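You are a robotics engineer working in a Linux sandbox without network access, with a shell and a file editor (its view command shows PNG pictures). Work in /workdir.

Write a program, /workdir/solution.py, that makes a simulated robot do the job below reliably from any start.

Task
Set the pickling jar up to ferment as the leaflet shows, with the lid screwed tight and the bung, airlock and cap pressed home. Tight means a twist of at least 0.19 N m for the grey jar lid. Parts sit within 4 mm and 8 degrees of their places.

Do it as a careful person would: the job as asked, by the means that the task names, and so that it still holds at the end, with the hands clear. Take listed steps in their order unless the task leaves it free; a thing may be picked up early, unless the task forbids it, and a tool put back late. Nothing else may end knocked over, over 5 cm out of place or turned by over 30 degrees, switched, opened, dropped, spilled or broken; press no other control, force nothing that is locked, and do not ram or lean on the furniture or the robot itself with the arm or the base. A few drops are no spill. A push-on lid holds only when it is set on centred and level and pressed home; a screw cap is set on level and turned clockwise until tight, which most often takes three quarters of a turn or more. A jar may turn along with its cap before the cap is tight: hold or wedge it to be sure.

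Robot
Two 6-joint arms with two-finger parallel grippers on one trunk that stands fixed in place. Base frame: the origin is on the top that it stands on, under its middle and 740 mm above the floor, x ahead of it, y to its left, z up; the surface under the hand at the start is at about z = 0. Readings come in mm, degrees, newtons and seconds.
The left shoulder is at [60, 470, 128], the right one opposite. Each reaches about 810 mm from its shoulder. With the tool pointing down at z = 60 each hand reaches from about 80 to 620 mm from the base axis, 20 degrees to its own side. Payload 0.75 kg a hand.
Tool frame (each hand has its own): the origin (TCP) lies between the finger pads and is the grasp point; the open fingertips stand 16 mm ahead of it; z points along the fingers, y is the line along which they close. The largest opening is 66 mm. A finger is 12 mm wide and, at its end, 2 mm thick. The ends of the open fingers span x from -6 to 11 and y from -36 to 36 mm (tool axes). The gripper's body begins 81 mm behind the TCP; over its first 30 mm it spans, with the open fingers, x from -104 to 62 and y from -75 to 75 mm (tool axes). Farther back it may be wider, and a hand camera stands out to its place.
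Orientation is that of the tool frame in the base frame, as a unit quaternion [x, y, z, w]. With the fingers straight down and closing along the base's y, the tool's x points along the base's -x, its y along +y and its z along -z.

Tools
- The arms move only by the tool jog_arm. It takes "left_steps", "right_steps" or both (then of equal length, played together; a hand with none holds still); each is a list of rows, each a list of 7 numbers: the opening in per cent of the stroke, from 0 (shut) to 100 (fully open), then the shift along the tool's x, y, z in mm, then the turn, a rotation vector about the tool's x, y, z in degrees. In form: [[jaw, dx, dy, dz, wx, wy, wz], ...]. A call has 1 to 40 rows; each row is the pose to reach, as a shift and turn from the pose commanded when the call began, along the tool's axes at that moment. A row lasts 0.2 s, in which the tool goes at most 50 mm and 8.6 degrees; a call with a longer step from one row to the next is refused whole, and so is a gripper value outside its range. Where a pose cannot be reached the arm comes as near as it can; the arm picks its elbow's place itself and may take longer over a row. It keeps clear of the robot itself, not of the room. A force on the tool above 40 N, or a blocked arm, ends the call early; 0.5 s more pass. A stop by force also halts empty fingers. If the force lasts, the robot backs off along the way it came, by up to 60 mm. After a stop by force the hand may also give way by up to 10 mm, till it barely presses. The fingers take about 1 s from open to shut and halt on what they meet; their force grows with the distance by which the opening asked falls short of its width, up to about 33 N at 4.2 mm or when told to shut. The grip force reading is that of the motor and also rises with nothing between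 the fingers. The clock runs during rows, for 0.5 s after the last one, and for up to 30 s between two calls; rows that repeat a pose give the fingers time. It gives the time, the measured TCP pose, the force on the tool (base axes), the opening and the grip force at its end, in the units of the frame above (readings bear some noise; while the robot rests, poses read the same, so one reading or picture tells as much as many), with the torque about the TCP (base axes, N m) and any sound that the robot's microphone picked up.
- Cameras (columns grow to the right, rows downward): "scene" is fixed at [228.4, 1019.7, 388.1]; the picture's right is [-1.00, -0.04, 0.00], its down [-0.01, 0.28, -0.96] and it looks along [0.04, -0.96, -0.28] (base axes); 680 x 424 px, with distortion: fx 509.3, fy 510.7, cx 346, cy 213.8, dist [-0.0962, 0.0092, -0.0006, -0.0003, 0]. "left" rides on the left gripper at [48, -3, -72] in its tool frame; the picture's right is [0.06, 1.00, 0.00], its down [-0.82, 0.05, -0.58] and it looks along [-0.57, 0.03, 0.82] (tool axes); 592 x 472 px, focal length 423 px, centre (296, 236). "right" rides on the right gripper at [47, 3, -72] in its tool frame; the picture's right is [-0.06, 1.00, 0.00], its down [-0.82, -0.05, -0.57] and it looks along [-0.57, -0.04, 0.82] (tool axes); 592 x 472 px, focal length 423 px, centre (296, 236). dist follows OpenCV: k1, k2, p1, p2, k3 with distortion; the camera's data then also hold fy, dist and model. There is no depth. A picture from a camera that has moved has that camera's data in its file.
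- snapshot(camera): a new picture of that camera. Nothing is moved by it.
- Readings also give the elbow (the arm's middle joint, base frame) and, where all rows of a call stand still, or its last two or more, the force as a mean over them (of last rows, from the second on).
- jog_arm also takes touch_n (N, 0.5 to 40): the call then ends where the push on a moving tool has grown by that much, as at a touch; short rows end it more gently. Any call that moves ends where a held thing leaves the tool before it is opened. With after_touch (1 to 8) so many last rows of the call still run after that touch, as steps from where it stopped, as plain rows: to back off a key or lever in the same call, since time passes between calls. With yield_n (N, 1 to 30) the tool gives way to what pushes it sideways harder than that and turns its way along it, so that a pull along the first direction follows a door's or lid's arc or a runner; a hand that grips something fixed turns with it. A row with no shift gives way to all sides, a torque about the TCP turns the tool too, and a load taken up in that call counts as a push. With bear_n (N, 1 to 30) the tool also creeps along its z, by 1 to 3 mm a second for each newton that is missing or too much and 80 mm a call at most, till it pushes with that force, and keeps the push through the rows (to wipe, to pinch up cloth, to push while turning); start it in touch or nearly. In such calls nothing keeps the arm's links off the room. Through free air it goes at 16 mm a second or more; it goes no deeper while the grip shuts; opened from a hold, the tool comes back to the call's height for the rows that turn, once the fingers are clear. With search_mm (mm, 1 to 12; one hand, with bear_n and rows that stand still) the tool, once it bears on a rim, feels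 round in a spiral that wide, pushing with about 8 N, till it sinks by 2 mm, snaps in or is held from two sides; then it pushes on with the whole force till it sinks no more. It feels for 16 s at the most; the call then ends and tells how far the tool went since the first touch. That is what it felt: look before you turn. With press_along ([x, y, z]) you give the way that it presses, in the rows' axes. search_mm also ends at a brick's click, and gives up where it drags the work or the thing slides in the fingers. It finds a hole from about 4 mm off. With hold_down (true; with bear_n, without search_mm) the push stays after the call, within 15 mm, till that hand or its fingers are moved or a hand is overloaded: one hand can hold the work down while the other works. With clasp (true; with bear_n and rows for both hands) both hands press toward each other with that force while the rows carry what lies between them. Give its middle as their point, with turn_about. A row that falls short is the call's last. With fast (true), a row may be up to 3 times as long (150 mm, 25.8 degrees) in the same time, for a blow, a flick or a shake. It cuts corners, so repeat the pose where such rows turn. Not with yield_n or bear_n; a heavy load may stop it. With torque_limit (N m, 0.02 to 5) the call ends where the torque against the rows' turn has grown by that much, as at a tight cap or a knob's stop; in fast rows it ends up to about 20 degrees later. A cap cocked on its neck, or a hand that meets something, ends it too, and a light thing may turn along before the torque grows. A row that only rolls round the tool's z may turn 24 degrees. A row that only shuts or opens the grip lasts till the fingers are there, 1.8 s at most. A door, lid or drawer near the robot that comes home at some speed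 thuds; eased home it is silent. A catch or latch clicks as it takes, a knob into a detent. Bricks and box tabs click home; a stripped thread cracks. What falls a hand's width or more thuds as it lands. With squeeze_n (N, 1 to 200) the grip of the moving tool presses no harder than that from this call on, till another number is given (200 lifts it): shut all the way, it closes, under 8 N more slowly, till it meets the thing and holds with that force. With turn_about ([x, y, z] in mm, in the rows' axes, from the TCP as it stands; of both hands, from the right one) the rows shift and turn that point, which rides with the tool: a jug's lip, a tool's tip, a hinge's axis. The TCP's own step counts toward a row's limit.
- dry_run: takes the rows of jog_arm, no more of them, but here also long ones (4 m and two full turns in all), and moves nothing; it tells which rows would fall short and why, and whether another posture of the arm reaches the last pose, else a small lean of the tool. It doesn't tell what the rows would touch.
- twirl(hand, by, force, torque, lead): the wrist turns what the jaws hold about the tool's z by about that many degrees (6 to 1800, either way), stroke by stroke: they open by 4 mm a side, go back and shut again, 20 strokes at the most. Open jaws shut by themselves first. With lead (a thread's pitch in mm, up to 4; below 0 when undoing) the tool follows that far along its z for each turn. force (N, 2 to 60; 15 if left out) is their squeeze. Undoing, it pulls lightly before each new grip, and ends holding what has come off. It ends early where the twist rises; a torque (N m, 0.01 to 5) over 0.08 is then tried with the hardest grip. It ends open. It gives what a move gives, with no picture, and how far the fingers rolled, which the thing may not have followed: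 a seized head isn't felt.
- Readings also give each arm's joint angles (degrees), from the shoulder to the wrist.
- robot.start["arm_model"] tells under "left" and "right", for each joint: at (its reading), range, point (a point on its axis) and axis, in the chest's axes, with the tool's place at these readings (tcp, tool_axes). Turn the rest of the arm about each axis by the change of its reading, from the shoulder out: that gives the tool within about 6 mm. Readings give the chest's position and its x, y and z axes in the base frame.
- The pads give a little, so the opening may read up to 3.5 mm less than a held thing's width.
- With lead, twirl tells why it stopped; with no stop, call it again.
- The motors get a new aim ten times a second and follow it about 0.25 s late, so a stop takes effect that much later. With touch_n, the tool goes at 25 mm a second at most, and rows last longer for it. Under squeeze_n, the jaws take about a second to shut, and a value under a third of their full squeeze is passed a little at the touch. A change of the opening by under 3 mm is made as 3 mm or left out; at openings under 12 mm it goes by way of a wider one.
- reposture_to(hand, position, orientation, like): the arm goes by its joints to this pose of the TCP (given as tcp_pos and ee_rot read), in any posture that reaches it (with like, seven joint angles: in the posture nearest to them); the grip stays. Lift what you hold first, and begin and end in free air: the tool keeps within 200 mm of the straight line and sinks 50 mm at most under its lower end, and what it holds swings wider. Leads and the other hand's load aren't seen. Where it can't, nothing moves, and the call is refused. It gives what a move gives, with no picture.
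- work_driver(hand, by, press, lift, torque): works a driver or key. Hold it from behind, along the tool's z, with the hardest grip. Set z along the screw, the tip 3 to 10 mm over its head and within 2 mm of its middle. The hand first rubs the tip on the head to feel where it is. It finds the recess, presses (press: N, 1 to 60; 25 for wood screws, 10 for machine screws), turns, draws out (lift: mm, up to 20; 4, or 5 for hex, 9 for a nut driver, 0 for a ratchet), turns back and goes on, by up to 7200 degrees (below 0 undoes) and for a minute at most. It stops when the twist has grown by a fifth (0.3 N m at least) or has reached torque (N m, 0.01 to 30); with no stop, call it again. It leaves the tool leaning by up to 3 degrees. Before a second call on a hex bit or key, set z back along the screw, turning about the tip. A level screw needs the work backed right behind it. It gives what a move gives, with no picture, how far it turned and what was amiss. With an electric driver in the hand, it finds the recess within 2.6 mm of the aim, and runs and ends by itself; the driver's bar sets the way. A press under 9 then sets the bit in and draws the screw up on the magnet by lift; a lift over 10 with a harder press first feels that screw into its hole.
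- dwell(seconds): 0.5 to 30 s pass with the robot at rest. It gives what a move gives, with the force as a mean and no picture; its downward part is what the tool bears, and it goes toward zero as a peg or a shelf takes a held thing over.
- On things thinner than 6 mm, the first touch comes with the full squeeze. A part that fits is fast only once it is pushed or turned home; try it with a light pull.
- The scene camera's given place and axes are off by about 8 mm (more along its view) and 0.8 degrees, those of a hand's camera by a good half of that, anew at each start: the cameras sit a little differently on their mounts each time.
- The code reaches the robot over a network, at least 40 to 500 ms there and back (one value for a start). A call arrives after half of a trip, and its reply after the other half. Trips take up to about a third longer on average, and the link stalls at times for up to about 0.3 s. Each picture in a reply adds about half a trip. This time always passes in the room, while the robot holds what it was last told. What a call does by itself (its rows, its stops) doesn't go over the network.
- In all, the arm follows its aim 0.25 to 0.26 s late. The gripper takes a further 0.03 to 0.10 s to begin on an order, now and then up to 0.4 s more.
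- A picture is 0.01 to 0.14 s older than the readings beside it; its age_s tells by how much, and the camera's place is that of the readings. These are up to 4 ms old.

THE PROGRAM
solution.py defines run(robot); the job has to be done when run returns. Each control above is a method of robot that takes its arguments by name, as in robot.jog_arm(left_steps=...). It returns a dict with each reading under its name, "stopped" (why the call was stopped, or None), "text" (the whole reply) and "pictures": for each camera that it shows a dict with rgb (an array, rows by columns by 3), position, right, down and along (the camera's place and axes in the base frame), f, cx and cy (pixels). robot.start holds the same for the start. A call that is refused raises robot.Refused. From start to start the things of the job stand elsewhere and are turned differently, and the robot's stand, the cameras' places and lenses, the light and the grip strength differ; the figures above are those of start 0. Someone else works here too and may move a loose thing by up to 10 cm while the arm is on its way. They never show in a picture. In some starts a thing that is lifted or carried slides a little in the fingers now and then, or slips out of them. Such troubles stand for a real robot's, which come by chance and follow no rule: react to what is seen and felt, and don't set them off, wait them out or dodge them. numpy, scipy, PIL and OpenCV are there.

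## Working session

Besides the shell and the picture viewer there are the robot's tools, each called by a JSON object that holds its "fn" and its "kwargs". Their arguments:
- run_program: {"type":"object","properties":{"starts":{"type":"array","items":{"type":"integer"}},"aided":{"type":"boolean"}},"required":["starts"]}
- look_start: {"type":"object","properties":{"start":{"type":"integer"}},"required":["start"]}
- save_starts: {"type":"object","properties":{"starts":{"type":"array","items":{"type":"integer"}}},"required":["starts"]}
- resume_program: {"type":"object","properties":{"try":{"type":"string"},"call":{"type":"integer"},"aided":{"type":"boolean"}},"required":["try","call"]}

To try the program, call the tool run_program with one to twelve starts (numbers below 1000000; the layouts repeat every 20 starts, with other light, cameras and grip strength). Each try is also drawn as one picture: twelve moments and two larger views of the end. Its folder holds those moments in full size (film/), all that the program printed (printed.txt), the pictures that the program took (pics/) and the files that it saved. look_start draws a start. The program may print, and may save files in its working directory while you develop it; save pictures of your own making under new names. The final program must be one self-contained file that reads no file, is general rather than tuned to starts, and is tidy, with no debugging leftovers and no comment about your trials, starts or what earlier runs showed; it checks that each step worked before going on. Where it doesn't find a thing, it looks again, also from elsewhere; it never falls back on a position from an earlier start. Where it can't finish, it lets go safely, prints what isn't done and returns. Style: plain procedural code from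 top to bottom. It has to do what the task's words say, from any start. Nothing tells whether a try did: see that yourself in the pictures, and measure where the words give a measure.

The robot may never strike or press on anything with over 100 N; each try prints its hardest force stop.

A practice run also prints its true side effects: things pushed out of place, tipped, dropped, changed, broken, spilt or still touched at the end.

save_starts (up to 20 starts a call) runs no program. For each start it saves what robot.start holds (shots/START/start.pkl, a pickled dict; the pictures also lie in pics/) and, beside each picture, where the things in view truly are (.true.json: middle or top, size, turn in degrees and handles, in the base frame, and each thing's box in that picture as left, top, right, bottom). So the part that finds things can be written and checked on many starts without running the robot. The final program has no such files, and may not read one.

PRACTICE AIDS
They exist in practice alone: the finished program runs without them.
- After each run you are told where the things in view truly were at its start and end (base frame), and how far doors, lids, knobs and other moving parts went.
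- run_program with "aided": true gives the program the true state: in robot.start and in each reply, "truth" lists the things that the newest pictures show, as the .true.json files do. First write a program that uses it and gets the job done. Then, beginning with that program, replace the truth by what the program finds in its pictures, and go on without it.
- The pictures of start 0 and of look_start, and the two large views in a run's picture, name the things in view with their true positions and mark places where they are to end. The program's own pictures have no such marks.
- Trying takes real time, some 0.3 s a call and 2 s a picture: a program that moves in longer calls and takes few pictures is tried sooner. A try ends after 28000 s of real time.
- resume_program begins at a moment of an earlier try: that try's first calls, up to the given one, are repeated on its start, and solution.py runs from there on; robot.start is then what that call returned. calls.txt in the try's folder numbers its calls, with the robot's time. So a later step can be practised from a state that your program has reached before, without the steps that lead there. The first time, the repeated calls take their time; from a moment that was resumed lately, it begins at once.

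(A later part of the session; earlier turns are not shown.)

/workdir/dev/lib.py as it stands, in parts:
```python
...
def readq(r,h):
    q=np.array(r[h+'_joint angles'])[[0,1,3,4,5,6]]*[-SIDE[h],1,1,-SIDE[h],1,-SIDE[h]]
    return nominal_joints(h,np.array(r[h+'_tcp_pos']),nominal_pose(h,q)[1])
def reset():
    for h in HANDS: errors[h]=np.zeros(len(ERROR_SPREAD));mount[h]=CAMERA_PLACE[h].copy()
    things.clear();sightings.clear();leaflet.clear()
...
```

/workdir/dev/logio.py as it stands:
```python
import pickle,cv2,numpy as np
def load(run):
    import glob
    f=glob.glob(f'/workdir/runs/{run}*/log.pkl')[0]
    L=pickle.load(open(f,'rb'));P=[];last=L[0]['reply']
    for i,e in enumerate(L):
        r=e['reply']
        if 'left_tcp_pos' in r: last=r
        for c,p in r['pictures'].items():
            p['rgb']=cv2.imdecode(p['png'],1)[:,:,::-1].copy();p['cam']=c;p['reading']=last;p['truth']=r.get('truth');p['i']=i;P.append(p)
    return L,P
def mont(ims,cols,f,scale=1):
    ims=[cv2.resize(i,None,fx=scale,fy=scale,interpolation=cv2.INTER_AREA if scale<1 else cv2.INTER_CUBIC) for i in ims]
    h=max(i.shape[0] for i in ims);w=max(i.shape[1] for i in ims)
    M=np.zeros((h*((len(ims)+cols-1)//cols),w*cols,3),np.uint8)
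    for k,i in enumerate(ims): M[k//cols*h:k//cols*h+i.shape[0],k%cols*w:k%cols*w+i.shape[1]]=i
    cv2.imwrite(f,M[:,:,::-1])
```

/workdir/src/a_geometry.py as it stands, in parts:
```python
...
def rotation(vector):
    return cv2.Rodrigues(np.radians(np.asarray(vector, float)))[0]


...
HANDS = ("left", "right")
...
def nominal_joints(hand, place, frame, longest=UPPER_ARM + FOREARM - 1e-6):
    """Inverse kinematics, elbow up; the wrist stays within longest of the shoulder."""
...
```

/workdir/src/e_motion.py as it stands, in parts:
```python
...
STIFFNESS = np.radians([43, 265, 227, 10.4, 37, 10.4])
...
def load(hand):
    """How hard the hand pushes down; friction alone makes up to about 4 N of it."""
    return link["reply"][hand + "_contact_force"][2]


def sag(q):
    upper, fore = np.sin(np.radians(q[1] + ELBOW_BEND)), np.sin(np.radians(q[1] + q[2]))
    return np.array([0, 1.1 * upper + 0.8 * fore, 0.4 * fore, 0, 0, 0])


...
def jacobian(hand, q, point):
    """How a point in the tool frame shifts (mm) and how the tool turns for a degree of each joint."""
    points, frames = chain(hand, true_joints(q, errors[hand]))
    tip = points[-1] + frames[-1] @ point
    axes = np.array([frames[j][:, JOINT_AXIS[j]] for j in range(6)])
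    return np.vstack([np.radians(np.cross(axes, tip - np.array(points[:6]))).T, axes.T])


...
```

```bash
cd /workdir; for s in 62 63 75 68; do echo == $s; grep -nE "press|bear|lower|TROUBLE|report" runs/017_start$s/notes.txt | awk '/press/{p=1} p' | cut -c1-210 | head -70; done | head -170
```

```text
== 62
146:[224 345] press left -75.0 10.0
149:[230 359]     lower 0 miss [0.5 0.3 2.7] F 4.5 None
150:[231 361]     lower -2 miss [0.7 0.4 2.1] F 9.4 None
151:[232 362]     bear 0.06 [3.3, -6.6, 12.1] [ 0.5  1.4 -0.4] None 
152:[233 363]     bear -0.41 [2.5, -4.9, 17.5] [ 0.3  2.4 -0.9] None 
153:[234 364]     bear -0.85 [4.4, -10.6, 25.4] [ 0.1  2.5 -0.9] None 
155:[236 366]     bear -0.94 [2.8, -6.2, 5.1] [-0.   1.8  0.3] stopped in row 2 (left hand): the force on the tool passed its limit at 40 N (the readings are from after the stop); the commanded pose is now the 
156:[239 371] TROUBLE the bung has not snapped in
165:[253 403] press left -30.0 10.0
168:[258 410]     lower 0 miss [-0.2  0.1  2.1] F 4.0 None
169:[259 412]     lower -2 miss [0.1 0.1 2.1] F 6.9 None
170:[260 414]     lower -4 miss [0.3 0.  3.9] F 15.5 None
171:[261 415]     bear -0.1 [-1.1, 2.4, 7.5] [-1.7  1.  -0.4] None 
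172:[262 416]     bear -0.4 [10.7, -14.9, 25.4] [-1.6  1.1 -0.4] None 
174:[264 418]     bear -0.43 [3.1, -5.3, 2.8] [-1.2  1.2  0.7] stopped in row 2 (left hand): the force on the tool passed its limit at 41 N (the readings are from after the stop); the commanded pose is now the 
175:[267 422] TROUBLE the bung has not snapped in
184:[281 456] press right 75.0 10.0
187:[291 474]     lower 0 miss [ 2.5 -1.2 -0.4] F 2.4 None
188:[292 475]     lower -2 miss [ 2.5 -1.   1.5] F 3.7 None
189:[293 476]     lower -4 miss [ 2.6 -0.5  3.8] F 4.3 None
190:[294 477]     bear -0.22 [-0.7, -1.0, 1.4] [ 1.5 -4.9 -0.7] None 
191:[295 478]     bear -0.74 [7.1, 14.7, 19.3] [ 1.3 -5.2 -1. ] None 
193:[297 480]     bear -1.04 [-1.1, -0.8, -0.4] [ 1.1 -5.5  0.2] stopped in row 2 (right hand): the force on the tool passed its limit at 40 N (the readings are from after the stop); the commanded pose is now t
194:[300 485] TROUBLE the bung has not snapped in
206:[321 533] press left 75.0 -10.0
209:[326 542]     lower 0 miss [0.1 0.3 1.7] F 3.6 None
210:[327 544]     lower -2 miss [0.3 0.1 1.3] F 5.4 None
211:[328 546]     lower -4 miss [-0.1 -0.7  3. ] F 12.9 None
212:[329 547]     bear -0.97 [2.0, -8.3, 14.3] [ 0.4  0.3 -1. ] None 
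214:[330 548]     bear -1.03 [4.1, -14.8, 24.0] [-0.7  1.1 -1.9] None snap
230:[355 603]     lower 168 miss [-0.4 -0.2 -2.2] F 2.5 None
231:[356 604]     lower 158 miss [-0.2 -0.  -0.3] F 1.6 None
232:[357 606]     lower 155.5 miss [-0.4 -0.1 -0.7] F 3.1 None
233:[358 606]     lower 153.5 miss [-0.4 -0.1  1.3] F 4.5 None
235:[360 610] press left -60.0 15.0
238:[365 621]     lower 0 miss [-0.7  0.2  1. ] F 4.6 None
239:[366 623]     lower -2 miss [ 0.3 -0.2  1.1] F 6.4 None
240:[367 624]     lower -4 miss [ 0.4 -0.   2.6] F 12.7 None
241:[368 626]     bear -1.36 [3.2, -6.7, 8.4] [-1.   2.5 -1.2] None 
242:[369 627]     bear -1.23 [4.6, -10.9, 14.8] [-2.5  4.1 -1.7] None 
243:[370 628]     bear -1.71 [7.5, -13.5, 22.3] [-3.7  5.7 -1.5] None 
244:[371 629]     bear -1.5 [8.3, -14.4, 29.9] [-3.9  6.3 -1.6] None 
246:[373 631]     bear -1.56 [-1.5, 2.1, -2.2] [-5.3  8.7 -1.9] stopped in row 2 (left hand): the force on the tool passed its limit at 40 N (the readings are from after the stop); the commanded pose is now the
247:[376 636] TROUBLE the airlock has not snapped in
256:[390 668] press right 60.0 15.0
259:[397 684]     lower 0 miss [ 1.  -0.4  0.4] F 3.7 None
260:[398 685]     lower -2 miss [0.5 0.2 0.3] F 5.9 None
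261:[399 686]     lower -4 miss [-1.   0.4  3.5] F -2.7 None
262:[400 687]     bear -0.51 [-1.0, -1.5, -1.3] [-2.8 -4.1 -1.2] None 
263:[401 688]     bear -1.23 [-0.3, -1.3, 13.2] [-4.2 -6.8 -4.2] None 
265:[403 691]     bear -4.16 [0.4, 1.9, -1.2] [-4.2 -6.3 -3.6] stopped in row 2 (right hand): the force on the tool passed its limit at 40 N (the readings are from after the stop); the commanded pose is now the
277:[428 727]     lower 225 miss [ 1.2  0.8 -1.3] F 4.6 None
278:[429 728]     lower 214 miss [ 1.4  0.6 -0.2] F 5.4 None
292:[455 762]     lower 225 miss [-0.   0.2 -1.2] F 5.3 None
293:[456 763]     lower 221 miss [-0.1  0.3  0.4] F 4.1 None
294:[457 764]     lower 218.5 miss [-0.1 -0.1 -0.1] F 5.4 None
295:[458 766]     lower 216.5 miss [-0.1  0.2  1.8] F 5.4 None
297:[461 770] press left -60.0 15.0
300:[470 781]     lower 0 miss [1.1 0.4 0.3] F 5.7 None
301:[471 782]     lower -2 miss [0.4 1.2 3.3] F 5.7 None
302:[472 783]     lower -4 miss [0.8 0.8 4.4] F 0.0 None
303:[473 784]     bear 0.37 [-0.4, 0.9, 1.8] [-0.5  3.2 -0.1] None 
304:[474 785]     bear -0.06 [-0.5, 3.1, 3.1] [-2.5  6.5 -0.7] None 
306:[475 786]     bear -0.75 [3.8, -8.7, 18.9] [-2.4  6.6 -1.6] None snap
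== 63
140:[228 358] press left 150.0 0.0
143:[233 364]     lower 0 miss [0.2 0.2 1.7] F 4.1 None
144:[234 366]     lower -2 miss [-0.3 -0.2  0.8] F 10.5 None
145:[235 367]     bear -1.23 [-0.3, -6.0, 11.5] [-0.3 -0.1 -1.2] None 
146:[236 368]     bear -1.23 [-0.6, -4.5, 17.3] [-0.2  0.3 -1.4] None 
147:[237 370]     bear -1.43 [0.7, -9.5, 25.1] [-0.6  0.6 -1.5] None 
149:[238 371]     bear -1.53 [1.6, -18.6, 35.7] [-0.5  0.5 -2.6] None snap
166:[264 416]     lower 168 miss [ 0.4 -0.  -0.8] F 3.3 None
167:[265 417]     lower 158 miss [ 0.2  0.  -0.2] F 2.9 None
168:[266 418]     lower 155.5 miss [-0.   0.2  0.1] F 2.8 None
169:[267 420]     lower 153.5 miss [0.3 0.6 1.4] F 11.1 None
171:[270 424] press left -90.0 10.0
174:[280 442]     lower 0 miss [-0.6 -0.1  0.3] F 3.1 None
175:[281 444]     lower -2 miss [-0.5 -0.6  0.1] F 4.3 None
176:[282 445]     lower -4 miss [0.6 0.4 2. ] F 5.8 None
177:[283 446]     bear -2.0 [0.2, -7.3, 7.1] [ 0.2  1.4 -2.2] None 
178:[284 448]     bear -2.18 [2.0, -7.9, 15.1] [ 1.2  4.2 -3. ] None 
179:[285 449]     bear -2.97 [-1.1, -3.8, 18.5] [ 1.   6.3 -3.2] None 
180:[286 450]     bear -3.15 [1.5, -11.3, 30.2] [ 0.9  6.7 -3.2] None 
182:[288 452]     bear -3.15 [-1.4, 5.7, -3.8] [ 0.3  7.2 -2.3] stopped in row 2 (left hand): the force on the tool passed its limit at 41 N (the readings are from after the stop); the commanded pose is now the
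183:[291 457] TROUBLE the airlock has not snapped in
194:[311 512] press right 90.0 5.0
197:[320 530]     lower 0 miss [-0.3 -0.5  2.2] F 4.8 None
198:[321 532]     lower -2 miss [-0.5 -0.2  0.3] F 9.5 None
199:[322 533]     bear -1.69 [0.1, 9.6, 8.5] [-0.5 -1.  -1.7] None 
200:[323 534]     bear -1.66 [1.0, 9.7, 19.1] [-0.7 -5.4 -2.2] None 
201:[324 536]     bear -2.17 [0.7, 9.9, 32.1] [-0.6 -5.6 -2.3] None 
203:[326 538]     bear -2.27 [-0.1, -0.4, 0.4] [-0.5 -6.  -2.1] stopped in row 2 (right hand): the force on the tool passed its limit at 43 N (the readings are from after the stop); the commanded pose is now th
204:[329 542] TROUBLE the airlock has not snapped in
215:[348 591] press left 135.0 -10.0
218:[357 602]     lower 0 miss [-0.8 -0.4 -2.2] F 4.6 None
219:[358 604]     lower -2 miss [-1.2 -0.3  1. ] F 3.5 None
220:[359 605]     lower -4 miss [1.  0.6 2. ] F 5.5 None
221:[360 606]     bear -2.03 [1.8, -10.3, 7.5] [-1.5  1.3 -2.6] None 
222:[361 608]     bear -2.57 [2.4, -12.0, 20.0] [-4.8  5.  -2.7] None 
223:[362 609]     bear -2.69 [7.1, -14.7, 36.6] [-4.7  5.5 -2.7] None 
225:[364 611]     bear -2.71 [-1.7, 6.0, -3.9] [-5.1  6.7 -1.7] stopped in row 2 (left hand): the force on the tool passed its limit at 44 N (the readings are from after the stop); the commanded pose is now the
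226:[367 616] TROUBLE the airlock has not snapped in
237:[387 671] press right 135.0 5.0
240:[393 687]     lower 0 miss [0.5 0.8 3.3] F 5.9 None
241:[394 688]     lower -2 miss [1.2 1.  0.7] F 4.8 None
242:[395 690]     lower -4 miss [-0.6  0.1  2.6] F 5.7 None
243:[396 691]     bear -1.41 [0.1, 7.8, 6.2] [ 2.4 -1.3 -1.6] None 
244:[397 692]     bear -1.62 [-1.1, 0.5, 11.6] [ 5.  -3.6 -2.4] None 
245:[398 693]     bear -2.36 [-1.4, 12.1, 33.6] [ 4.  -3.4 -2.5] None 
247:[400 695]     bear -2.52 [0.2, 2.1, 1.7] [ 3.7 -2.7 -1.9] stopped in row 2 (right hand): the force on the tool passed its limit at 44 N (the readings are from after the stop); the commanded pose is now the 
248:[403 700] TROUBLE the airlock has not snapped in
259:[422 750] press right 45.0 5.0
262:[428 766]     lower 0 miss [-1.1  0.6  0.4] F 4.6 None
263:[429 767]     lower -2 miss [ 1.  -0.2  2.6] F 3.9 None
264:[430 768]     lower -4 miss [-0.5 -0.4  2.4] F 7.1 None
265:[431 770]     bear -1.56 [0.1, 4.5, 6.4] [-1.3 -1.4 -1.7] None 
266:[432 771]     bear -1.73 [2.8, 7.8, 19.4] [-2.2 -4.  -2.7] None 
268:[433 772]     bear -2.67 [4.0, 12.5, 31.6] [-1.9 -4.  -2.6] None snap
280:[455 803]     lower 225 miss [-1.   0.2  1.8] F 3.9 None
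281:[456 805]     lower 214 miss [ 0.8 -0.5  0.9] F 4.4 None
294:[472 828]     lower 225 miss [0.3 0.2 0.4] F 5.2 None
295:[473 830]     lower 221 miss [ 0.4 -0.1  0.8] F 4.3 None
296:[474 831]     lower 218.5 miss [0.7 0.7 1.7] F 4.9 None
297:[475 832]     lower 216.5 miss [0.2 0.3 1.7] F -1.7 None
299:[477 836] press right 75.0 5.0
302:[482 843]     lower 0 miss [0.1 0.2 0.6] F 4.6 None
303:[483 844]     lower -2 miss [-0.3 -0.2  1.1] F 5.7 None
304:[484 846]     lower -4 miss [-0.3 -0.6  3.2] F 5.9 None
305:[485 847]     bear -0.77 [0.3, 0.4, 0.8] [-0.7 -2.5 -0.8] None 
306:[486 848]     bear -0.78 [-0.2, 2.1, 4.8] [-0.7 -3.7 -0.9] None 
307:[487 849]     bear -0.9 [1.5, 3.2, 12.9] [-1.  -4.2 -1.9] None 
308:[488 850]     bear -1.94 [2.4, 15.8, 30.3] [-1.  -4.4 -2.1] None 
310:[490 852]     bear -2.07 [-1.2, -3.9, -4.4] [-1.  -4.6 -0.8] stopped in row 2 (right hand): the force on the tool passed its limit at 40 N (the readings are from after the stop); the commanded pose is now t
311:[493 857] TROUBLE the cap has not snapped in
== 75
147:[242 437] press left -90.0 5.0
150:[249 448]     lower 0 miss [ 0.  -1.1  0.1] F 6.8 None
151:[250 450]     lower -2 miss [ 0.5 -0.8  2.2] F 5.2 None
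152:[251 451]     lower -4 miss [-0.2  0.1  4.3] F 7.0 None
153:[252 452]     bear 0.32 [-5.3, 5.4, 0.6] [-0.1  2.1 -0.1] None 
154:[253 454]     bear -0.14 [2.0, -4.4, 14.3] [-0.6  2.  -0.8] None 
156:[254 455]     bear -0.76 [0.1, -3.7, 16.5] [-1.   0.8 -1.3] None snap
172:[278 508]     lower 168 miss [-2.1  0.8  1.4] F 3.7 None
173:[279 510]     lower 158 miss [-0.3 -0.2  2.1] F 2.7 None
174:[280 511]     lower 155.5 miss [-0.   0.4  0.9] F 2.9 None
175:[281 513]     lower 153.5 miss [0.5 0.1 1.4] F 3.5 None
177:[283 517] press left -60.0 10.0
180:[290 534]     lower 0 miss [0.2 1.6 2.9] F 4.2 None
181:[291 536]     lower -2 miss [-1.   1.1  0.7] F 3.0 None
182:[292 538]     lower -4 miss [-0.3  0.9  1.6] F 12.6 None
183:[293 539]     bear -2.39 [-0.3, 0.3, 4.0] [-1.3  2.5 -2.1] None 
184:[294 540]     bear -2.08 [0.8, -2.6, 12.1] [-2.1  4.4 -2.5] None 
185:[295 542]     bear -2.5 [2.9, -3.0, 19.1] [-3.1  5.9 -2.9] None 
186:[296 543]     bear -2.9 [8.9, -11.4, 32.3] [-3.7  6.6 -3. ] None 
188:[298 546]     bear -3.01 [3.8, -3.4, 2.9] [-4.8  7.  -1.6] stopped in row 2 (left hand): the force on the tool passed its limit at 40 N (the readings are from after the stop); the commanded pose is now the 
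189:[301 552] TROUBLE the airlock has not snapped in
197:[313 584] press left -15.0 10.0
200:[318 594]     lower 0 miss [0.4 0.7 1.1] F 3.5 None
201:[319 595]     lower -2 miss [0.4 0.9 2.1] F 4.3 None
202:[320 597]     lower -4 miss [-0.1  1.3  2.8] F 3.8 None
203:[321 598]     bear -1.19 [3.9, -2.3, 7.1] [-2.3  1.1 -1. ] None 
204:[322 599]     bear -1.02 [9.1, -6.8, 19.2] [-5.7  2.3 -1.8] None 
205:[323 600]     bear -1.82 [15.0, -9.5, 34.5] [-6.7  2.8 -2. ] None 
207:[325 603]     bear -1.97 [0.9, -0.6, 0.1] [-7.9  3.7 -0.1] stopped in row 2 (left hand): the force on the tool passed its limit at 44 N (the readings are from after the stop); the commanded pose is now the 
208:[328 609] TROUBLE the airlock has not snapped in
216:[340 642] press left 90.0 -10.0
219:[349 658]     lower 0 miss [-0.8  0.1 -2.2] F -4.1 None
220:[350 660]     lower -2 miss [-0.4 -0.3  1.1] F 1.0 None
```

```bash
cd /workdir; diff <(sed -n '/^def press_home/,/^def turn_lid/p' tmp/src_v3/i_job.py) <(sed -n '/^def press_home/,/^def turn_lid/p' src/i_job.py); diff tmp/src_v3/e_motion.py src/e_motion.py; cat dev/op.py; ls runs | tr '\n' ' '
```

```text
21,28c21,28
<     if lower(hand, posture, (0, -2, -4, -6)):
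<         for _ in range(12):
<             sunk = tool_pose(hand, joints(hand))[0][2] - tool_pose(hand, posture(0))[0][2]
<             stopped = bear(hand, np.array([posture(sunk)] * 3), tip, load(hand) + 10)
<             note('    bear', sunk, link['reply'][hand + '_contact_force'], stopped, sounds[-1])  #DEV
<             if stopped or heard("snap") or sunk < -14:
<                 break
<         relax(hand)
---
>     lower(hand, posture, (0, -2, -4))
>     for force in range(8, 66, 14 if setbacks else 8):
>         sunk = tool_pose(hand, joints(hand))[0][2] - tool_pose(hand, posture(0))[0][2]
>         stopped = bear(hand, np.array([posture(sunk + 5), posture(sunk), posture(sunk)]), tip, force)
>         note('    bear', sunk, link['reply'][hand + '_contact_force'], tool_pose(hand, joints(hand))[0] - tool_pose(hand, posture(0))[0], stopped, sounds[-1])  #DEV
>         if stopped or heard("snap") or sunk < -14:
>             break
>     relax(hand)
262c262
<         stopped = send({hand: leading(hand, path)}, touch_n=16)
---
>         stopped = send({hand: leading(hand, path)}, touch_n=30)
import pickle,sys
D=pickle.load(open(f'/workdir/runs/{sys.argv[1]}/dev.pkl','rb'))
h=sys.argv[2];lo,hi=int(sys.argv[3]),int(sys.argv[4])
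for i,e in enumerate(D['log']):
    r=e['reply']
    if lo<=i<=hi and 'clock' in r:
        a=e['args'];rows=a.get(h+'_steps')
        print(i,e['call'],r['clock'],'n',rows and len(rows),'jaw',rows and round(rows[-1][0]*.66,1),{k:v for k,v in a.items() if 'steps' not in k and k not in('position','like','orientation')},'open',r[h+'_opening'],'grip',r[h+'_gripper_force'],'tcp',r[h+'_tcp_pos'],'F',r[h+'_contact_force'],r.get('heard') or '',r.get('stopped') or '')
002_start3 003_start0 004_start0 005_start0 006_start14 006_start17 006_start5 007_start20 007_start21 007_start22 007_start23 007_start24 007_start25 007_start26 007_start27 007_start28 007_start29 008_start28 008_start30 008_start31 008_start32 008_start33 008_start34 008_start35 008_start36 008_start37 008_start38 008_start39 009_start23 009_start30 009_start31 009_start38 013_start40 013_start42 013_start46 013_start47 013_start54 014_start46 015_start60 015_start61 015_start62 015_start63 015_start65 015_start66 015_start67 015_start68 015_start70 015_start74 016_start83 016_start89 016_start92 017_start106 017_start62 017_start63 017_start66 017_start68 017_start70 017_start71 017_start75 017_start79 017_start86 
```

```bash
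cd /workdir; cat src/a_geometry.py; sed -n 1,60p src/b_vision.py
```

```text
"""Set up the pickle fermenter.

The parts go on in the leaflet's order: press plate, two weights, lid, collar,
bung, airlock, float and cap.  All of them are solids of revolution, so they
are found by fitting their outlines to the pictures of the hand cameras.  The
same sightings calibrate the arms.  Lengths are in mm, angles in degrees.
"""
import cv2
import numpy as np
from scipy.spatial.transform import Rotation

# ------------------------------------------------------------------ geometry

UP = np.array([0.0, 0.0, 1.0])


def unit(v):
    return v / np.maximum(np.linalg.norm(v, axis=-1, keepdims=True), 1e-9)


def size(v):
    return np.linalg.norm(v, axis=-1)


def ramp(x, low, high):
    return np.clip((x - low) / (high - low), 0, 1)


def rotation(vector):
    return cv2.Rodrigues(np.radians(np.asarray(vector, float)))[0]


def rotation_vector(matrix):
    return Rotation.from_matrix(matrix).as_rotvec(degrees=True)


def spin(axis, angle):
    """Rotations about one coordinate axis, for any array of angles."""
    c, s = np.cos(np.radians(angle)), np.sin(np.radians(angle))
    i, j = (axis + 1) % 3, (axis + 2) % 3
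    matrix = np.zeros(np.shape(c) + (3, 3))
    matrix[..., axis, axis] = 1
    matrix[..., i, i] = matrix[..., j, j] = c
    matrix[..., j, i], matrix[..., i, j] = s, -s
    return matrix


def heading(yaw):
    return spin(2, yaw)[..., 0]


def bearing(v):
    return np.degrees(np.arctan2(v[..., 1], v[..., 0]))


def angle_between(a, b):
    return np.degrees(np.arctan2(size(np.cross(a, b)), np.sum(a * b, -1)))


def across(axis):
    """Two unit vectors at right angles to the axis and to each other."""
    first = unit(np.cross(axis, UP if abs(axis[2]) < 0.7 else [1.0, 0.0, 0.0]))
    return np.array([first, np.cross(axis, first)])


def spokes_about(axis, count=20):
    """Unit vectors once around the axis, the last like the first."""
    phase = np.linspace(0, 2 * np.pi, count + 1)
    return np.c_[np.cos(phase), np.sin(phase)] @ across(axis)


def swing(a, b):
    """The smallest rotation that takes direction a to direction b."""
    return rotation(unit(np.cross(a, b)) * angle_between(a, b))


def least_squares(residuals, x, spread, rounds):
    """Robust Gauss-Newton fit with a zero-mean prior; returns x and its covariance.

    residuals(x) gives one row for each measurement, in units of its noise.
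    """
    x = np.array(x, float)
    prior = np.diag(np.asarray(spread, float) ** -2)
    for _ in range(rounds):
        r = residuals(x)
        weight = np.repeat(1 / (1 + np.sum(r * r, 1) / 6), r.shape[1])
        slopes = np.array([(residuals(x + d) - r).ravel() / 1e-3 for d in 1e-3 * np.eye(len(x))])
        covariance = np.linalg.inv((slopes * weight) @ slopes.T + prior)
        x -= covariance @ (slopes @ (weight * r.ravel()) + prior @ x)
    return x, covariance


# ---------------------------------------------------------------------- arms

HANDS = ("left", "right")
OTHER = {"left": "right", "right": "left"}
SIDE = {"left": 1, "right": -1}
SHOULDER = {h: np.array([60.0, 470.0 * SIDE[h], 128.0]) for h in HANDS}
JOINT_AXIS = (2, 1, 1, 2, 1, 2)
LINK = np.array([[0, 0, 0], [59.55, 0, 300], [0, 0, 200], [0, 0, 100], [0, 0, 104.8], [0, 0, 95]])
UPPER_ARM, FOREARM, HAND_LENGTH = float(size(LINK[1])), 300.0, 199.8
ELBOW_BEND = np.degrees(np.arctan2(LINK[1, 0], LINK[1, 2]))
CAMERA_PLACE = {h: np.array([47.4, -2.9 * SIDE[h], -72.0]) for h in HANDS}
CAMERA_TURN = {"left": rotation([-28.08, -26.45, 83.64]), "right": rotation([-26.87, -28.52, 90.21])}
FOCAL, CENTRE, WIDTH, HEIGHT = 423.1, np.array([295.5, 235.5]), 592, 472

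# An arm's errors: six joint offsets, the sag of shoulder, elbow and wrist, a shift
# of the whole arm, and the camera's shift and turn on its mount.
ERROR_SPREAD = np.array([1, 1, 1.5, 2.5, 2.5, 2.5, 0.7, 0.7, 0.7, 6, 6, 3, 1, 1, 1, 0.4, 0.4, 0.4])

errors = {}     # hand -> the errors as estimated so far
mount = {}      # hand -> the camera's place in the tool frame, as its fingers show it


def chain(hand, q):
    """The joints' places followed by the TCP, and the frame after each joint."""
    points, frames, frame = [SHOULDER[hand] + 0 * q[..., :3]], [], np.eye(3)
    for j in range(6):
        frame = frame @ spin(JOINT_AXIS[j], q[..., j])
        frames.append(frame)
        points.append(points[-1] + frame @ LINK[j])
    return points, frames


def nominal_pose(hand, q):
    points, frames = chain(hand, q)
    return points[-1], frames[-1]


def nominal_joints(hand, place, frame, longest=UPPER_ARM + FOREARM - 1e-6):
    """Inverse kinematics, elbow up; the wrist stays within longest of the shoulder."""
    wrist = place - HAND_LENGTH * frame[..., 2] - SHOULDER[hand]
    span = np.clip(size(wrist), 50, longest)
    elbow = np.arccos((span ** 2 - UPPER_ARM ** 2 - FOREARM ** 2) / (2 * UPPER_ARM * FOREARM))
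    lean = np.arctan2(size(wrist[..., :2]), wrist[..., 2])
    lean = lean - np.arccos((span ** 2 + UPPER_ARM ** 2 - FOREARM ** 2) / (2 * span * UPPER_ARM))
    q1, q2, q3 = bearing(wrist), np.degrees(lean) - ELBOW_BEND, np.degrees(elbow) + ELBOW_BEND
    m = np.swapaxes(spin(2, q1) @ spin(1, q2 + q3), -1, -2) @ frame
    q5 = np.degrees(np.arccos(np.clip(m[..., 2, 2], -1, 1)))
    q6 = np.degrees(np.arctan2(m[..., 2, 1], -m[..., 2, 0]))
    return np.stack([q1, q2, q3, bearing(m[..., 2]), q5, q6], -1)


def true_joints(q, error):
    """The angles at which the joints truly stand when they read q."""
    upper, fore = np.sin(np.radians(q[..., 1] + ELBOW_BEND)), np.sin(np.radians(q[..., 1] + q[..., 2]))
    tool = np.sin(np.radians(q[..., 1] + q[..., 2] + q[..., 4]))
    true = q + error[:6]
    true[..., 1] += error[6] * (upper + 0.6 * fore + 0.15 * tool)
    true[..., 2] += error[7] * (fore + 0.25 * tool)
    true[..., 4] += error[8] * tool
    return true


def tool_pose(hand, q, error=None):
    error = errors[hand] if error is None else error
    place, frame = nominal_pose(hand, true_joints(q, error))
    return place + error[9:12], frame


def camera_pose(hand, q, error=None):
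    error = errors[hand] if error is None else error
    place, frame = tool_pose(hand, q, error)
    return place + frame @ (mount[hand] + error[12:15]), frame @ (rotation(error[15:]) @ CAMERA_TURN[hand])


def joints_for(hand, place, frame):
    """The joint readings at which the tool truly has this pose."""
    true = nominal_joints(hand, place - errors[hand][9:12], frame)
    q = 2 * true - true_joints(true, errors[hand])
    return q + true - true_joints(q, errors[hand])


def tool_frame(yaw, tilt):
    """Fingers down, leaning by tilt toward yaw; the camera looks toward yaw."""
    return spin(2, yaw) @ spin(1, 180.0 - np.asarray(tilt))


# -------------------------------------------------------------------- shapes

# Each kind: its colour, its closed (radius, height) profile, the corners that show
# as rings and the pairs of corners that show as straight walls.
SHAPES = {
    "jar": ("olive", [(0, 86), (57, 86), (57, 19), (59.7, 19), (59.7, 0), (0, 0)], [4], [(3, 4)]),
    "plate": ("pale", [(0, 36), (4.4, 36), (6.4, 33), (6.4, 3.8), (37.6, 3.8), (37.6, 0), (0, 0)],
              [2, 3, 4], [(2, 3)]),
    "weight": ("pale", [(9, 15), (22.9, 15), (23.8, 13.8), (23.8, 0), (7.2, 0), (7.2, 13)], [2, 3, 5], [(2, 3)]),
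    "lid": ("grey", [(11, 50), (21.2, 50), (21.9, 49.1), (21.9, 19.8), (47.7, 19.4), (47.7, 0), (44, 0), (44, 16),
                     (10.3, 16), (10.3, 48.8)], [2, 3, 4, 5, 9], [(2, 3), (4, 5)]),
    "collar": ("green", [(24.5, 16), (28, 16), (28.7, 14.8), (28.7, 0), (23, 0), (23, 14.3)], [2, 3, 4, 5], [(2, 3)]),
    "bung": ("orange", [(6.5, 24), (14.2, 24), (14.85, 23.1), (14.85, 12.4), (9.6, 12.4), (9.4, 4), (8.3, 0), (5, 0),
                        (5, 22.4)], [2, 3, 6, 7, 8], [(2, 3), (4, 5)]),
    "airlock": ("clear", [(0, 74), (18, 74), (18, 18), (4.6, 18), (4.6, 2), (3, 0), (0, 0)], [1, 2, 4],
                [(1, 2), (3, 4)]),
    "float": ("blue", [(0, 34), (10, 34), (10.9, 33), (10.9, 0), (0, 0)], [2, 3], [(2, 3)]),
    "cap": ("red", [(0, 16.3), (20, 16.3), (21.8, 14.4), (21.8, 0), (18.3, 0), (18.3, 13), (0, 13)], [2, 3], [(2, 3)]),
    "block": ("tan", [(0, 30), (34, 30), (34, 0), (0, 0)], [], []),
}
TALL = {kind: max(z for _, z in shape[1]) for kind, shape in SHAPES.items()}
RADIUS = {kind: max(r for r, _ in shape[1]) for kind, shape in SHAPES.items()}
PROFILE = {kind: np.array(shape[1], float) - [0, TALL[kind] / 2] for kind, shape in SHAPES.items()}

# The edges of a finger as its camera sees them: outer root, two corners of the tip, inner root.
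FINGER_EDGE = np.array([[20.6, 22.0, -40.0], [7.6, 0.5, 16.4], [-1.8, 0.0, 15.0], [-25.3, 6.3, -50.0]])


def section(kind):
    """The profile as a picture of the inside, five cells to the mm."""
    cells = np.zeros((700, 350), np.uint8)
    cv2.fillPoly(cells, [np.round((PROFILE[kind] + [0, 70]) * 5).astype(np.int32)], 1)
    return cv2.erode(cells, np.ones((3, 3), np.uint8), borderType=cv2.BORDER_REPLICATE) > 0


SECTION = {kind: section(kind) for kind in SHAPES}
RAY_STEPS = np.r_[1.0, np.arange(2, 40, 1.5), np.arange(40, 240, 4)]


def new_thing(kind, at, axis=UP, level=None):
    """A thing by its middle and axis.  level is how well its height is known."""
    return {"kind": kind, "at": np.array(at, float), "axis": np.array(axis, float), "level": (at[2], level or 0.3)}


def hidden(points, eye, things):
    """Which of the points lie behind any of the things, seen from the eye."""
    rays = points[:, None] + unit(eye - points)[:, None] * RAY_STEPS[:, None]
    covered = np.zeros(len(points), bool)
    for thing in things:
        near = size(np.cross(thing["at"] - eye, unit(points - eye))) < RADIUS[thing["kind"]] + TALL[thing["kind"]] / 2
        offsets = rays[near] - thing["at"]
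        z = offsets @ thing["axis"]
        r = np.sqrt(np.maximum(np.sum(offsets ** 2, -1) - z * z, 0))
        rows, columns = np.clip((z + 70) * 5, 0, 699).astype(int), np.minimum(r * 5, 349).astype(int)
        covered[near] |= SECTION[thing["kind"]][rows, columns].any(1)
    return covered


def outline(thing, eye):
    """Points on the thing's rings and walls, from its middle, with their tangents."""
```

```bash
cd /workdir; for s in 60 61 62 63 65 67 68 70 74; do echo == $s; grep -E "press|bear|TROUBLE|snap" runs/015_start$s/notes.txt | awk '/press/{p=1} p' | cut -c1-110 | sed 's/  */ /g' | tr '\n' '|' | sed 's/|\[[0-9 ]*\] press/\n press/g; s/\[[0-9]* [0-9]*\]//g; s/None//g; s/  */ /g' ; echo; done
```

```text
== 60
 press right 135.0 0.0| >> jog_arm snap | bear -0.22 [2.9, 7.5, 27.5] snap
 press right 105.0 0.0| bear -1.69 [1.7, 5.4, 25.0] | >> jog_arm snap | bear -2.38 [2.6, 6.9, 29.2] snap
 press right 75.0 0.0| bear -0.61 [1.9, 5.5, 19.2] | >> jog_arm snap | bear -0.93 [2.2, 7.8, 28.4] snap|
== 61
 press right 75.0 5.0| bear 0.48 [-2.1, -3.8, 4.1] | bear -0.99 [-0.2, -2.4, 8.0] | bear -1.09 [1.9, 3.8, 13.5] | bear -1.49 [2.3, 7.1, 20.0] | >> jog_arm snap | bear -1.69 [0.5, 2.5, 20.0] snap
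 press left -75.0 10.0| bear -1.98 [-1.1, 1.0, 13.1] | bear -2.39 [1.5, -6.7, 25.8] | bear -2.9 [1.4, -4.0, 34.6] | bear -2.9 [1.5, -3.6, 3.3] stopped in row 2 (left hand): the force on the tool passed its limit | TROUBLE the airlock has not snapped in
 press right 75.0 15.0| TROUBLE the airlock has not snapped in
 press left -30.0 15.0| TROUBLE the airlock has not snapped in
 press right 30.0 15.0| bear 3.66 [-2.1, -9.2, -4.6] | bear -1.74 [0.5, 7.8, 12.7] | >> jog_arm snap | bear -1.93 [4.0, 2.2, 23.8] snap
 press right 60.0 15.0| >> jog_arm snap | bear 0.23 [0.3, -0.8, 13.4] snap|
== 62

== 63

== 65
 press right 75.0 0.0| >> jog_arm snap | bear -1.29 [3.1, 10.2, 27.8] snap
 press right 165.0 0.0| >> jog_arm snap | bear -1.9 [2.6, 7.4, 27.5] snap
 press right 75.0 0.0| bear -1.02 [2.4, 8.0, 22.8] | >> jog_arm snap | bear -1.16 [3.4, 10.6, 37.9] snap|
== 67
 press right 150.0 0.0| bear -0.32 [-0.7, -1.9, 9.8] | bear -0.5 [2.3, 5.3, 16.7] | bear -0.5 [4.7, 7.8, 23.2] | >> jog_arm snap | bear -0.7 [2.6, 6.0, 29.4] snap
 press right 75.0 5.0| bear -1.71 [3.4, 8.6, 24.3] | >> jog_arm snap stopped in row 2 (right hand): the force on the tool passed its limit at 40 N (th| bear -2.42 [-1.6, -4.2, -3.6] stopped in row 2 (right hand): the force on the tool passed its li
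 press right 75.0 5.0| bear -0.4 [-3.4, -6.6, -2.2] | bear -1.08 [-2.6, -6.8, -2.6] | bear -1.08 [-2.1, -6.1, -1.7] | bear -1.08 [-1.5, -3.5, 1.5] | bear -1.08 [1.2, 3.0, 10.8] | >> jog_arm snap | bear -1.28 [2.3, 8.1, 21.2] snap|
== 68

== 70

== 74
 press left -45.0 0.0| >> jog_arm snap | bear -0.42 [7.0, -8.7, 25.2] snap
 press left -90.0 0.0| bear -1.59 [0.3, 0.1, 20.0] | >> jog_arm snap | bear -1.87 [5.3, -6.0, 29.1] snap
 press left -90.0 0.0| bear -0.59 [-0.5, -0.9, 11.3] | bear -0.82 [4.7, -3.8, 18.5] | >> jog_arm snap | bear -0.93 [4.0, -4.0, 20.7] snap|
```

```bash
cd /workdir; cat dev/aims.py; cat dev/lib.py | head -60; python3 dev/aims.py 017_start63 left 274 288
```

```text
exec(open('/workdir/dev/lib.py').read())
D=pickle.load(open(f'runs/{sys.argv[1]}/dev.pkl','rb'))
lo,hi=int(sys.argv[2]),int(sys.argv[3])
aimp={}
for i,e in enumerate(D['log']):
    r=e['reply']
    if e['call']=='reposture_to': aimp[e['args']['hand']]=(np.array(e['args']['position']),Rotation.from_quat(e['args']['orientation']).as_matrix())
    if e['call']=='jog_arm':
        for h in HANDS:
            if h+'_steps' in e['args']:
                rows=np.array(e['args'][h+'_steps']);p,F=aimp[h]
                P=p+rows[:,1:4]@F.T;R=F@rotation(rows[-1,4:]);aimp[h]=(P[-1],R)
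                if lo<=i<=hi:
                    q=readq(r,h);qa=nominal_joints(h,P[-1],R)
                    print(i,round(r['clock'],1),h,'z0',round(p[2],1),'aims',P[-12:,2].round(1),'got',r[h+'_tcp_pos'][2],'q',q[:5].round(1),'lead',(qa-q).round(2),'F',r[h+'_contact_force'])
print(D['lag'])
import sys,glob,json,pickle,time,os
sys.path.insert(0,'/workdir/dev')
from logio import load,mont
for f in sorted(glob.glob('/workdir/src/[a-y]_*.py')): exec(compile(open(f).read(),f,'exec'),globals())
np.set_printoptions(precision=2,suppress=True,linewidth=200)
def readq(r,h):
    q=np.array(r[h+'_joint angles'])[[0,1,3,4,5,6]]*[-SIDE[h],1,1,-SIDE[h],1,-SIDE[h]]
    return nominal_joints(h,np.array(r[h+'_tcp_pos']),nominal_pose(h,q)[1])
def reset():
    for h in HANDS: errors[h]=np.zeros(len(ERROR_SPREAD));mount[h]=CAMERA_PLACE[h].copy()
    things.clear();sightings.clear();leaflet.clear()
def truth_of(start):
    out={}
    for f in glob.glob(f'/workdir/shots/{start%20}/pics/*.true.json'):
        d=json.load(open(f));d=d if isinstance(d,list) else d.get('things',d)
        for t in d: out[t['name'].split()[-1],tuple(np.round(t['centre'][:2]))]=t
    return list(out.values())
def draw(pic,ths,sc=1,others=()):
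    im=cv2.resize(pic['image'].astype(np.uint8),None,fx=sc,fy=sc,interpolation=cv2.INTER_CUBIC);cam=camera_of(pic)
    for c in cv2.findContours(pic['clear'].astype(np.uint8),cv2.RETR_LIST,cv2.CHAIN_APPROX_SIMPLE)[0]: cv2.polylines(im,[(c*sc).astype(np.int32)],True,(90,90,200))
    for t in ths:
        if t['kind']=='block' or ((t['at']-cam[0])@cam[1])[2]<20: continue
        o,_=outline(t,cam[0]);X=t['at']+o;X=X[~hidden(X,cam[0],[t,*others])]
        for u in project(cam,X): cv2.circle(im,tuple(int(z) for z in np.round((u+.5)*sc-.5)),0 if sc<1.5 else 1,(0,255,255),-1)
    return im
def note(*a): pass
def fake_reply(Q):
    r={}
    for h,q in Q.items():
        m=-SIDE[h];r[h+'_joint angles']=np.insert(q*[m,1,1,m,1,m],2,0);r[h+'_tcp_pos']=nominal_pose(h,q)[0];r[h+'_opening']=66
    return r
def restore(run,n):
    D=pickle.load(open(f'/workdir/runs/{run}/dev.pkl','rb'))
    k=min(D['looks'],key=lambda k:abs(k['n']-n))
    for a,b in zip((things,held,errors,mount),k['before']): a.clear();a.update(b)
    fitted[:]=k['before'][4];leaflet.update(D['leaflet'])
    link['reply']=[e['reply'] for e in D['log'][:n+1] if 'clock' in e['reply']][-1]
    for h in HANDS: jaw[h]=66
    return D,kTraceback (most recent call last):
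  File "/workdir/dev/aims.py", line 3, in <module>
    lo,hi=int(sys.argv[2]),int(sys.argv[3])
          ~~~^^^^^^^^^^^^^
ValueError: invalid literal for int() with base 10: 'left'
```

```bash
cd /workdir; cat > dev/torq.py <<'E'
exec(open('/workdir/dev/lib.py').read())
reset()
D=pickle.load(open(f'runs/{sys.argv[1]}/dev.pkl','rb'))
lo,hi=int(sys.argv[2]),int(sys.argv[3])
aimp={}
for i,e in enumerate(D['log']):
    r=e['reply']
    if e['call']=='reposture_to': aimp[e['args']['hand']]=(np.array(e['args']['position']),Rotation.from_quat(e['args']['orientation']).as_matrix())
    if e['call']=='jog_arm':
        for h in HANDS:
            if h+'_steps' in e['args']:
                rows=np.array(e['args'][h+'_steps']);p,F=aimp[h]
                P=p+rows[:,1:4]@F.T;R=F@rotation(rows[-1,4:]);aimp[h]=(P[-1],R)
                if lo<=i<=hi:
                    q=readq(r,h);qa=nominal_joints(h,P[-1],R)
                    J=jacobian(h,q,np.zeros(3))
                    tau=-(np.degrees(J[:3]).T@np.array(r[h+'_contact_force'])/1000+J[3:].T@np.array(r[h+'_ft_torque']))
                    print(i,h[0],'q',q[:5].round(2),'lead',(qa-q+sag(q))[:5].round(2),'tau',tau[:5].round(2),'K*lead',((qa-q+sag(q))*STIFFNESS)[:5].round(2),'F',r[h+'_contact_force'],r.get('heard') or '')
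E
python3 dev/torq.py 017_start63 277 287;python3 dev/torq.py 017_start63 318 326; python3 dev/torq.py 017_start63 230 239
```

```text
277 l q [-78.81  17.38  63.05  -5.2   88.76] lead [-0.15 -0.92  0.32 -0.36 -0.55] tau [-0.13 -0.72 -0.15 -0.1   0.28] K*lead [-0.11 -4.24  1.27 -0.07 -0.35] F [0.5, -1.4, -1.2] 
278 l q [-78.8   17.32  63.15  -5.2   88.23] lead [ 0.12 -0.85  0.22 -0.28 -0.07] tau [-0.3   0.77  2.75 -0.04  1.92] K*lead [ 0.09 -3.95  0.87 -0.05 -0.05] F [2.2, -9.6, 4.5] 
279 l q [-78.68  17.17  63.61  -5.19  88.01] lead [ 0.08 -0.71  0.06 -0.29  0.5 ] tau [0.13 0.16 2.01 0.12 1.79] K*lead [ 0.06 -3.28  0.22 -0.05  0.32] F [0.9, -8.0, 2.1] 
280 l q [-78.72  17.21  64.42  -5.4   87.47] lead [-0.25  1.14  0.25 -0.1   0.01] tau [-0.37  1.04  1.25 -0.08  0.44] K*lead [-0.19  5.29  0.97 -0.02  0.01] F [1.1, -2.3, 3.1] 
281 l q [-78.72  17.33  64.65  -5.4   87.22] lead [-0.25  1.    0.5   0.23 -0.15] tau [-0.15  1.7   1.6   0.07  0.41] K*lead [-0.19  4.61  1.97  0.04 -0.1 ] F [0.6, -1.9, 4.3] 
282 l q [-78.74  16.91  65.34  -4.99  86.65] lead [-0.23 -0.73  0.53  0.01 -0.14] tau [-0.08  1.35  3.43  0.14  2.14] K*lead [-0.17 -3.39  2.11  0.   -0.09] F [2.0, -10.6, 5.8] 
283 l q [-78.76  16.9   65.35  -4.99  86.95] lead [0.04 0.16 0.47 0.03 0.52] tau [0.42 2.71 3.63 0.32 1.82] K*lead [0.03 0.73 1.85 0.01 0.33] F [0.2, -7.3, 7.1] 
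284 l q [-78.71  16.85  65.5   -4.7   87.56] lead [-0.01  1.03  1.03 -0.    0.27] tau [-0.29  6.23  6.25  0.12  2.09] K*lead [-0.01  4.75  4.07 -0.    0.18] F [2.0, -7.9, 15.1] 
285 l q [-78.68  16.6   65.86  -4.7   87.74] lead [-0.04  2.07  1.52  0.26  0.33] tau [0.77 8.5  6.8  0.54 1.44] K*lead [-0.03  9.57  6.    0.05  0.21] F [-1.1, -3.8, 18.5] 
286 l q [-78.68  16.51  66.    -4.7   87.69] lead [-0.04  2.98  2.08  0.52  0.74] tau [ 0.18 13.05 11.83  0.54  3.3 ] K*lead [-0.03 13.78  8.26  0.09  0.48] F [1.5, -11.3, 30.2] 
287 l q [-78.82  16.43  66.09  -4.4   87.58] lead [0.1  3.88 2.66 0.47 1.26] tau [-0.44  1.5   2.17 -0.11  0.97] K*lead [ 0.08 17.93 10.56  0.08  0.81] F [1.7, -4.7, 4.7] 
318 r q [81.39 21.09 58.07 -1.   93.53] lead [ 0.45  1.32  0.16 -0.51 -0.35] tau [-0.17  0.75  0.5  -0.06 -0.02] K*lead [ 0.34  6.11  0.63 -0.09 -0.22] F [-0.3, 0.2, 1.8] 
319 r q [81.44 21.45 57.72 -0.91 93.74] lead [ 0.4   0.97 -0.17 -0.61 -0.73] tau [-0.15 -1.29 -2.88 -0.08 -2.07] K*lead [ 0.3   4.51 -0.67 -0.11 -0.47] F [-1.7, -8.9, -4.5] 
320 r q [81.49 20.73 58.99 -1.1  92.48] lead [ 0.41 -0.99  0.5  -0.54 -0.28] tau [-0.04  0.74  3.06 -0.04  2.28] K*lead [ 0.3  -4.58  1.96 -0.1  -0.18] F [1.8, 11.8, 4.8] 
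321 r q [81.44 20.72 59.76 -0.91 91.83] lead [ 0.46  1.31  0.25 -0.74 -0.07] tau [-0.12  3.97  3.39 -0.01  0.77] K*lead [ 0.34  6.05  0.99 -0.13 -0.04] F [0.3, 3.7, 9.5] 
322 r q [81.37 20.61 59.91 -0.8  91.88] lead [ 0.17 -0.12  0.65 -0.6   0.15] tau [-0.65  3.04  4.14 -0.22  2.09] K*lead [ 0.13 -0.56  2.57 -0.11  0.1 ] F [0.1, 9.6, 8.5] 
323 r q [81.36 20.04 60.86 -0.91 92.1 ] lead [ 0.18  1.88  0.79 -0.68  0.29] tau [-0.29  7.85  7.36 -0.1   2.17] K*lead [ 0.13  8.7   3.14 -0.12  0.19] F [1.0, 9.7, 19.1] 
324 r q [81.35 19.99 60.95 -0.91 92.06] lead [ 0.19  3.34  1.93 -0.88  0.58] tau [-0.46 14.47 11.97 -0.26  2.93] K*lead [ 0.14 15.47  7.66 -0.16  0.37] F [0.7, 9.9, 32.1] 
325 r q [81.37 19.88 61.12 -1.1  92.  ] lead [ 0.17  4.88  2.9  -0.89  0.97] tau [ 0.29  1.41  0.7   0.07 -0.1 ] K*lead [ 0.13 22.57 11.48 -0.16  0.63] F [0.4, -1.3, 2.5] 
231 l q [-79.26  24.82  54.01  -3.6   99.86] lead [-0.15 -0.67 -0.18 -0.07  0.33] tau [-0.16  0.85  2.9  -0.05  2.2 ] K*lead [-0.11 -3.09 -0.7  -0.01  0.21] F [2.2, -11.5, 4.7] 
232 l q [-79.42  24.    61.91  -3.4   92.98] lead [-0.22 -0.98  0.3   0.01  0.02] tau [-0.18  0.68  2.84  0.07  2.04] K*lead [-0.17 -4.54  1.2   0.    0.01] F [2.2, -10.9, 3.5] 
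233 l q [-79.43  23.85  63.    -3.4   91.96] lead [-0.24 -0.83  0.46 -0.15 -0.12] tau [0.04 1.   3.21 0.03 2.18] K*lead [-0.18 -3.83  1.81 -0.03 -0.08] F [1.8, -11.6, 4.1] 
234 l q [-79.46  23.89  63.5   -3.5   91.42] lead [-0.23  1.33  0.45 -0.08 -0.03] tau [-0.11  4.85  3.55  0.07  0.43] K*lead [-0.17  6.15  1.77 -0.02 -0.02] F [0.6, -2.1, 10.5] 
235 l q [-79.45  23.86  63.54  -3.5   91.4 ] lead [0.01 0.95 0.78 0.06 0.19] tau [0.6  5.22 4.66 0.39 1.29] K*lead [0.01 4.41 3.09 0.01 0.12] F [-0.3, -6.0, 11.5] 
236 l q [-79.43  23.77  63.72  -3.5   91.31] lead [-0.01  1.87  1.2   0.06  0.28] tau [0.59 8.19 6.24 0.5  1.12] K*lead [-0.01  8.64  4.76  0.01  0.18] F [-0.6, -4.5, 17.3] 
237 l q [-79.47  23.6   64.01  -3.5   91.09] lead [0.03 2.86 1.56 0.06 0.47] tau [ 0.37 11.61  9.6   0.39  2.2 ] K*lead [ 0.02 13.22  6.18  0.01  0.3 ] F [0.7, -9.5, 25.1] 
238 l q [-79.46  23.29  64.69  -3.5   90.32] lead [0.02 3.99 1.5  0.06 1.22] tau [ 0.62 15.61 14.1   0.48  3.61] K*lead [ 0.01 18.44  5.94  0.01  0.79] F [1.6, -18.6, 35.7] snap
239 l q [-79.48  23.28  64.64  -3.5   90.28] lead [ 0.02  0.01  0.05 -0.    0.03] tau [0.19 0.46 0.97 0.16 0.49] K*lead [ 0.01  0.06  0.21 -0.    0.02] F [0.1, -3.2, 1.7] 
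```

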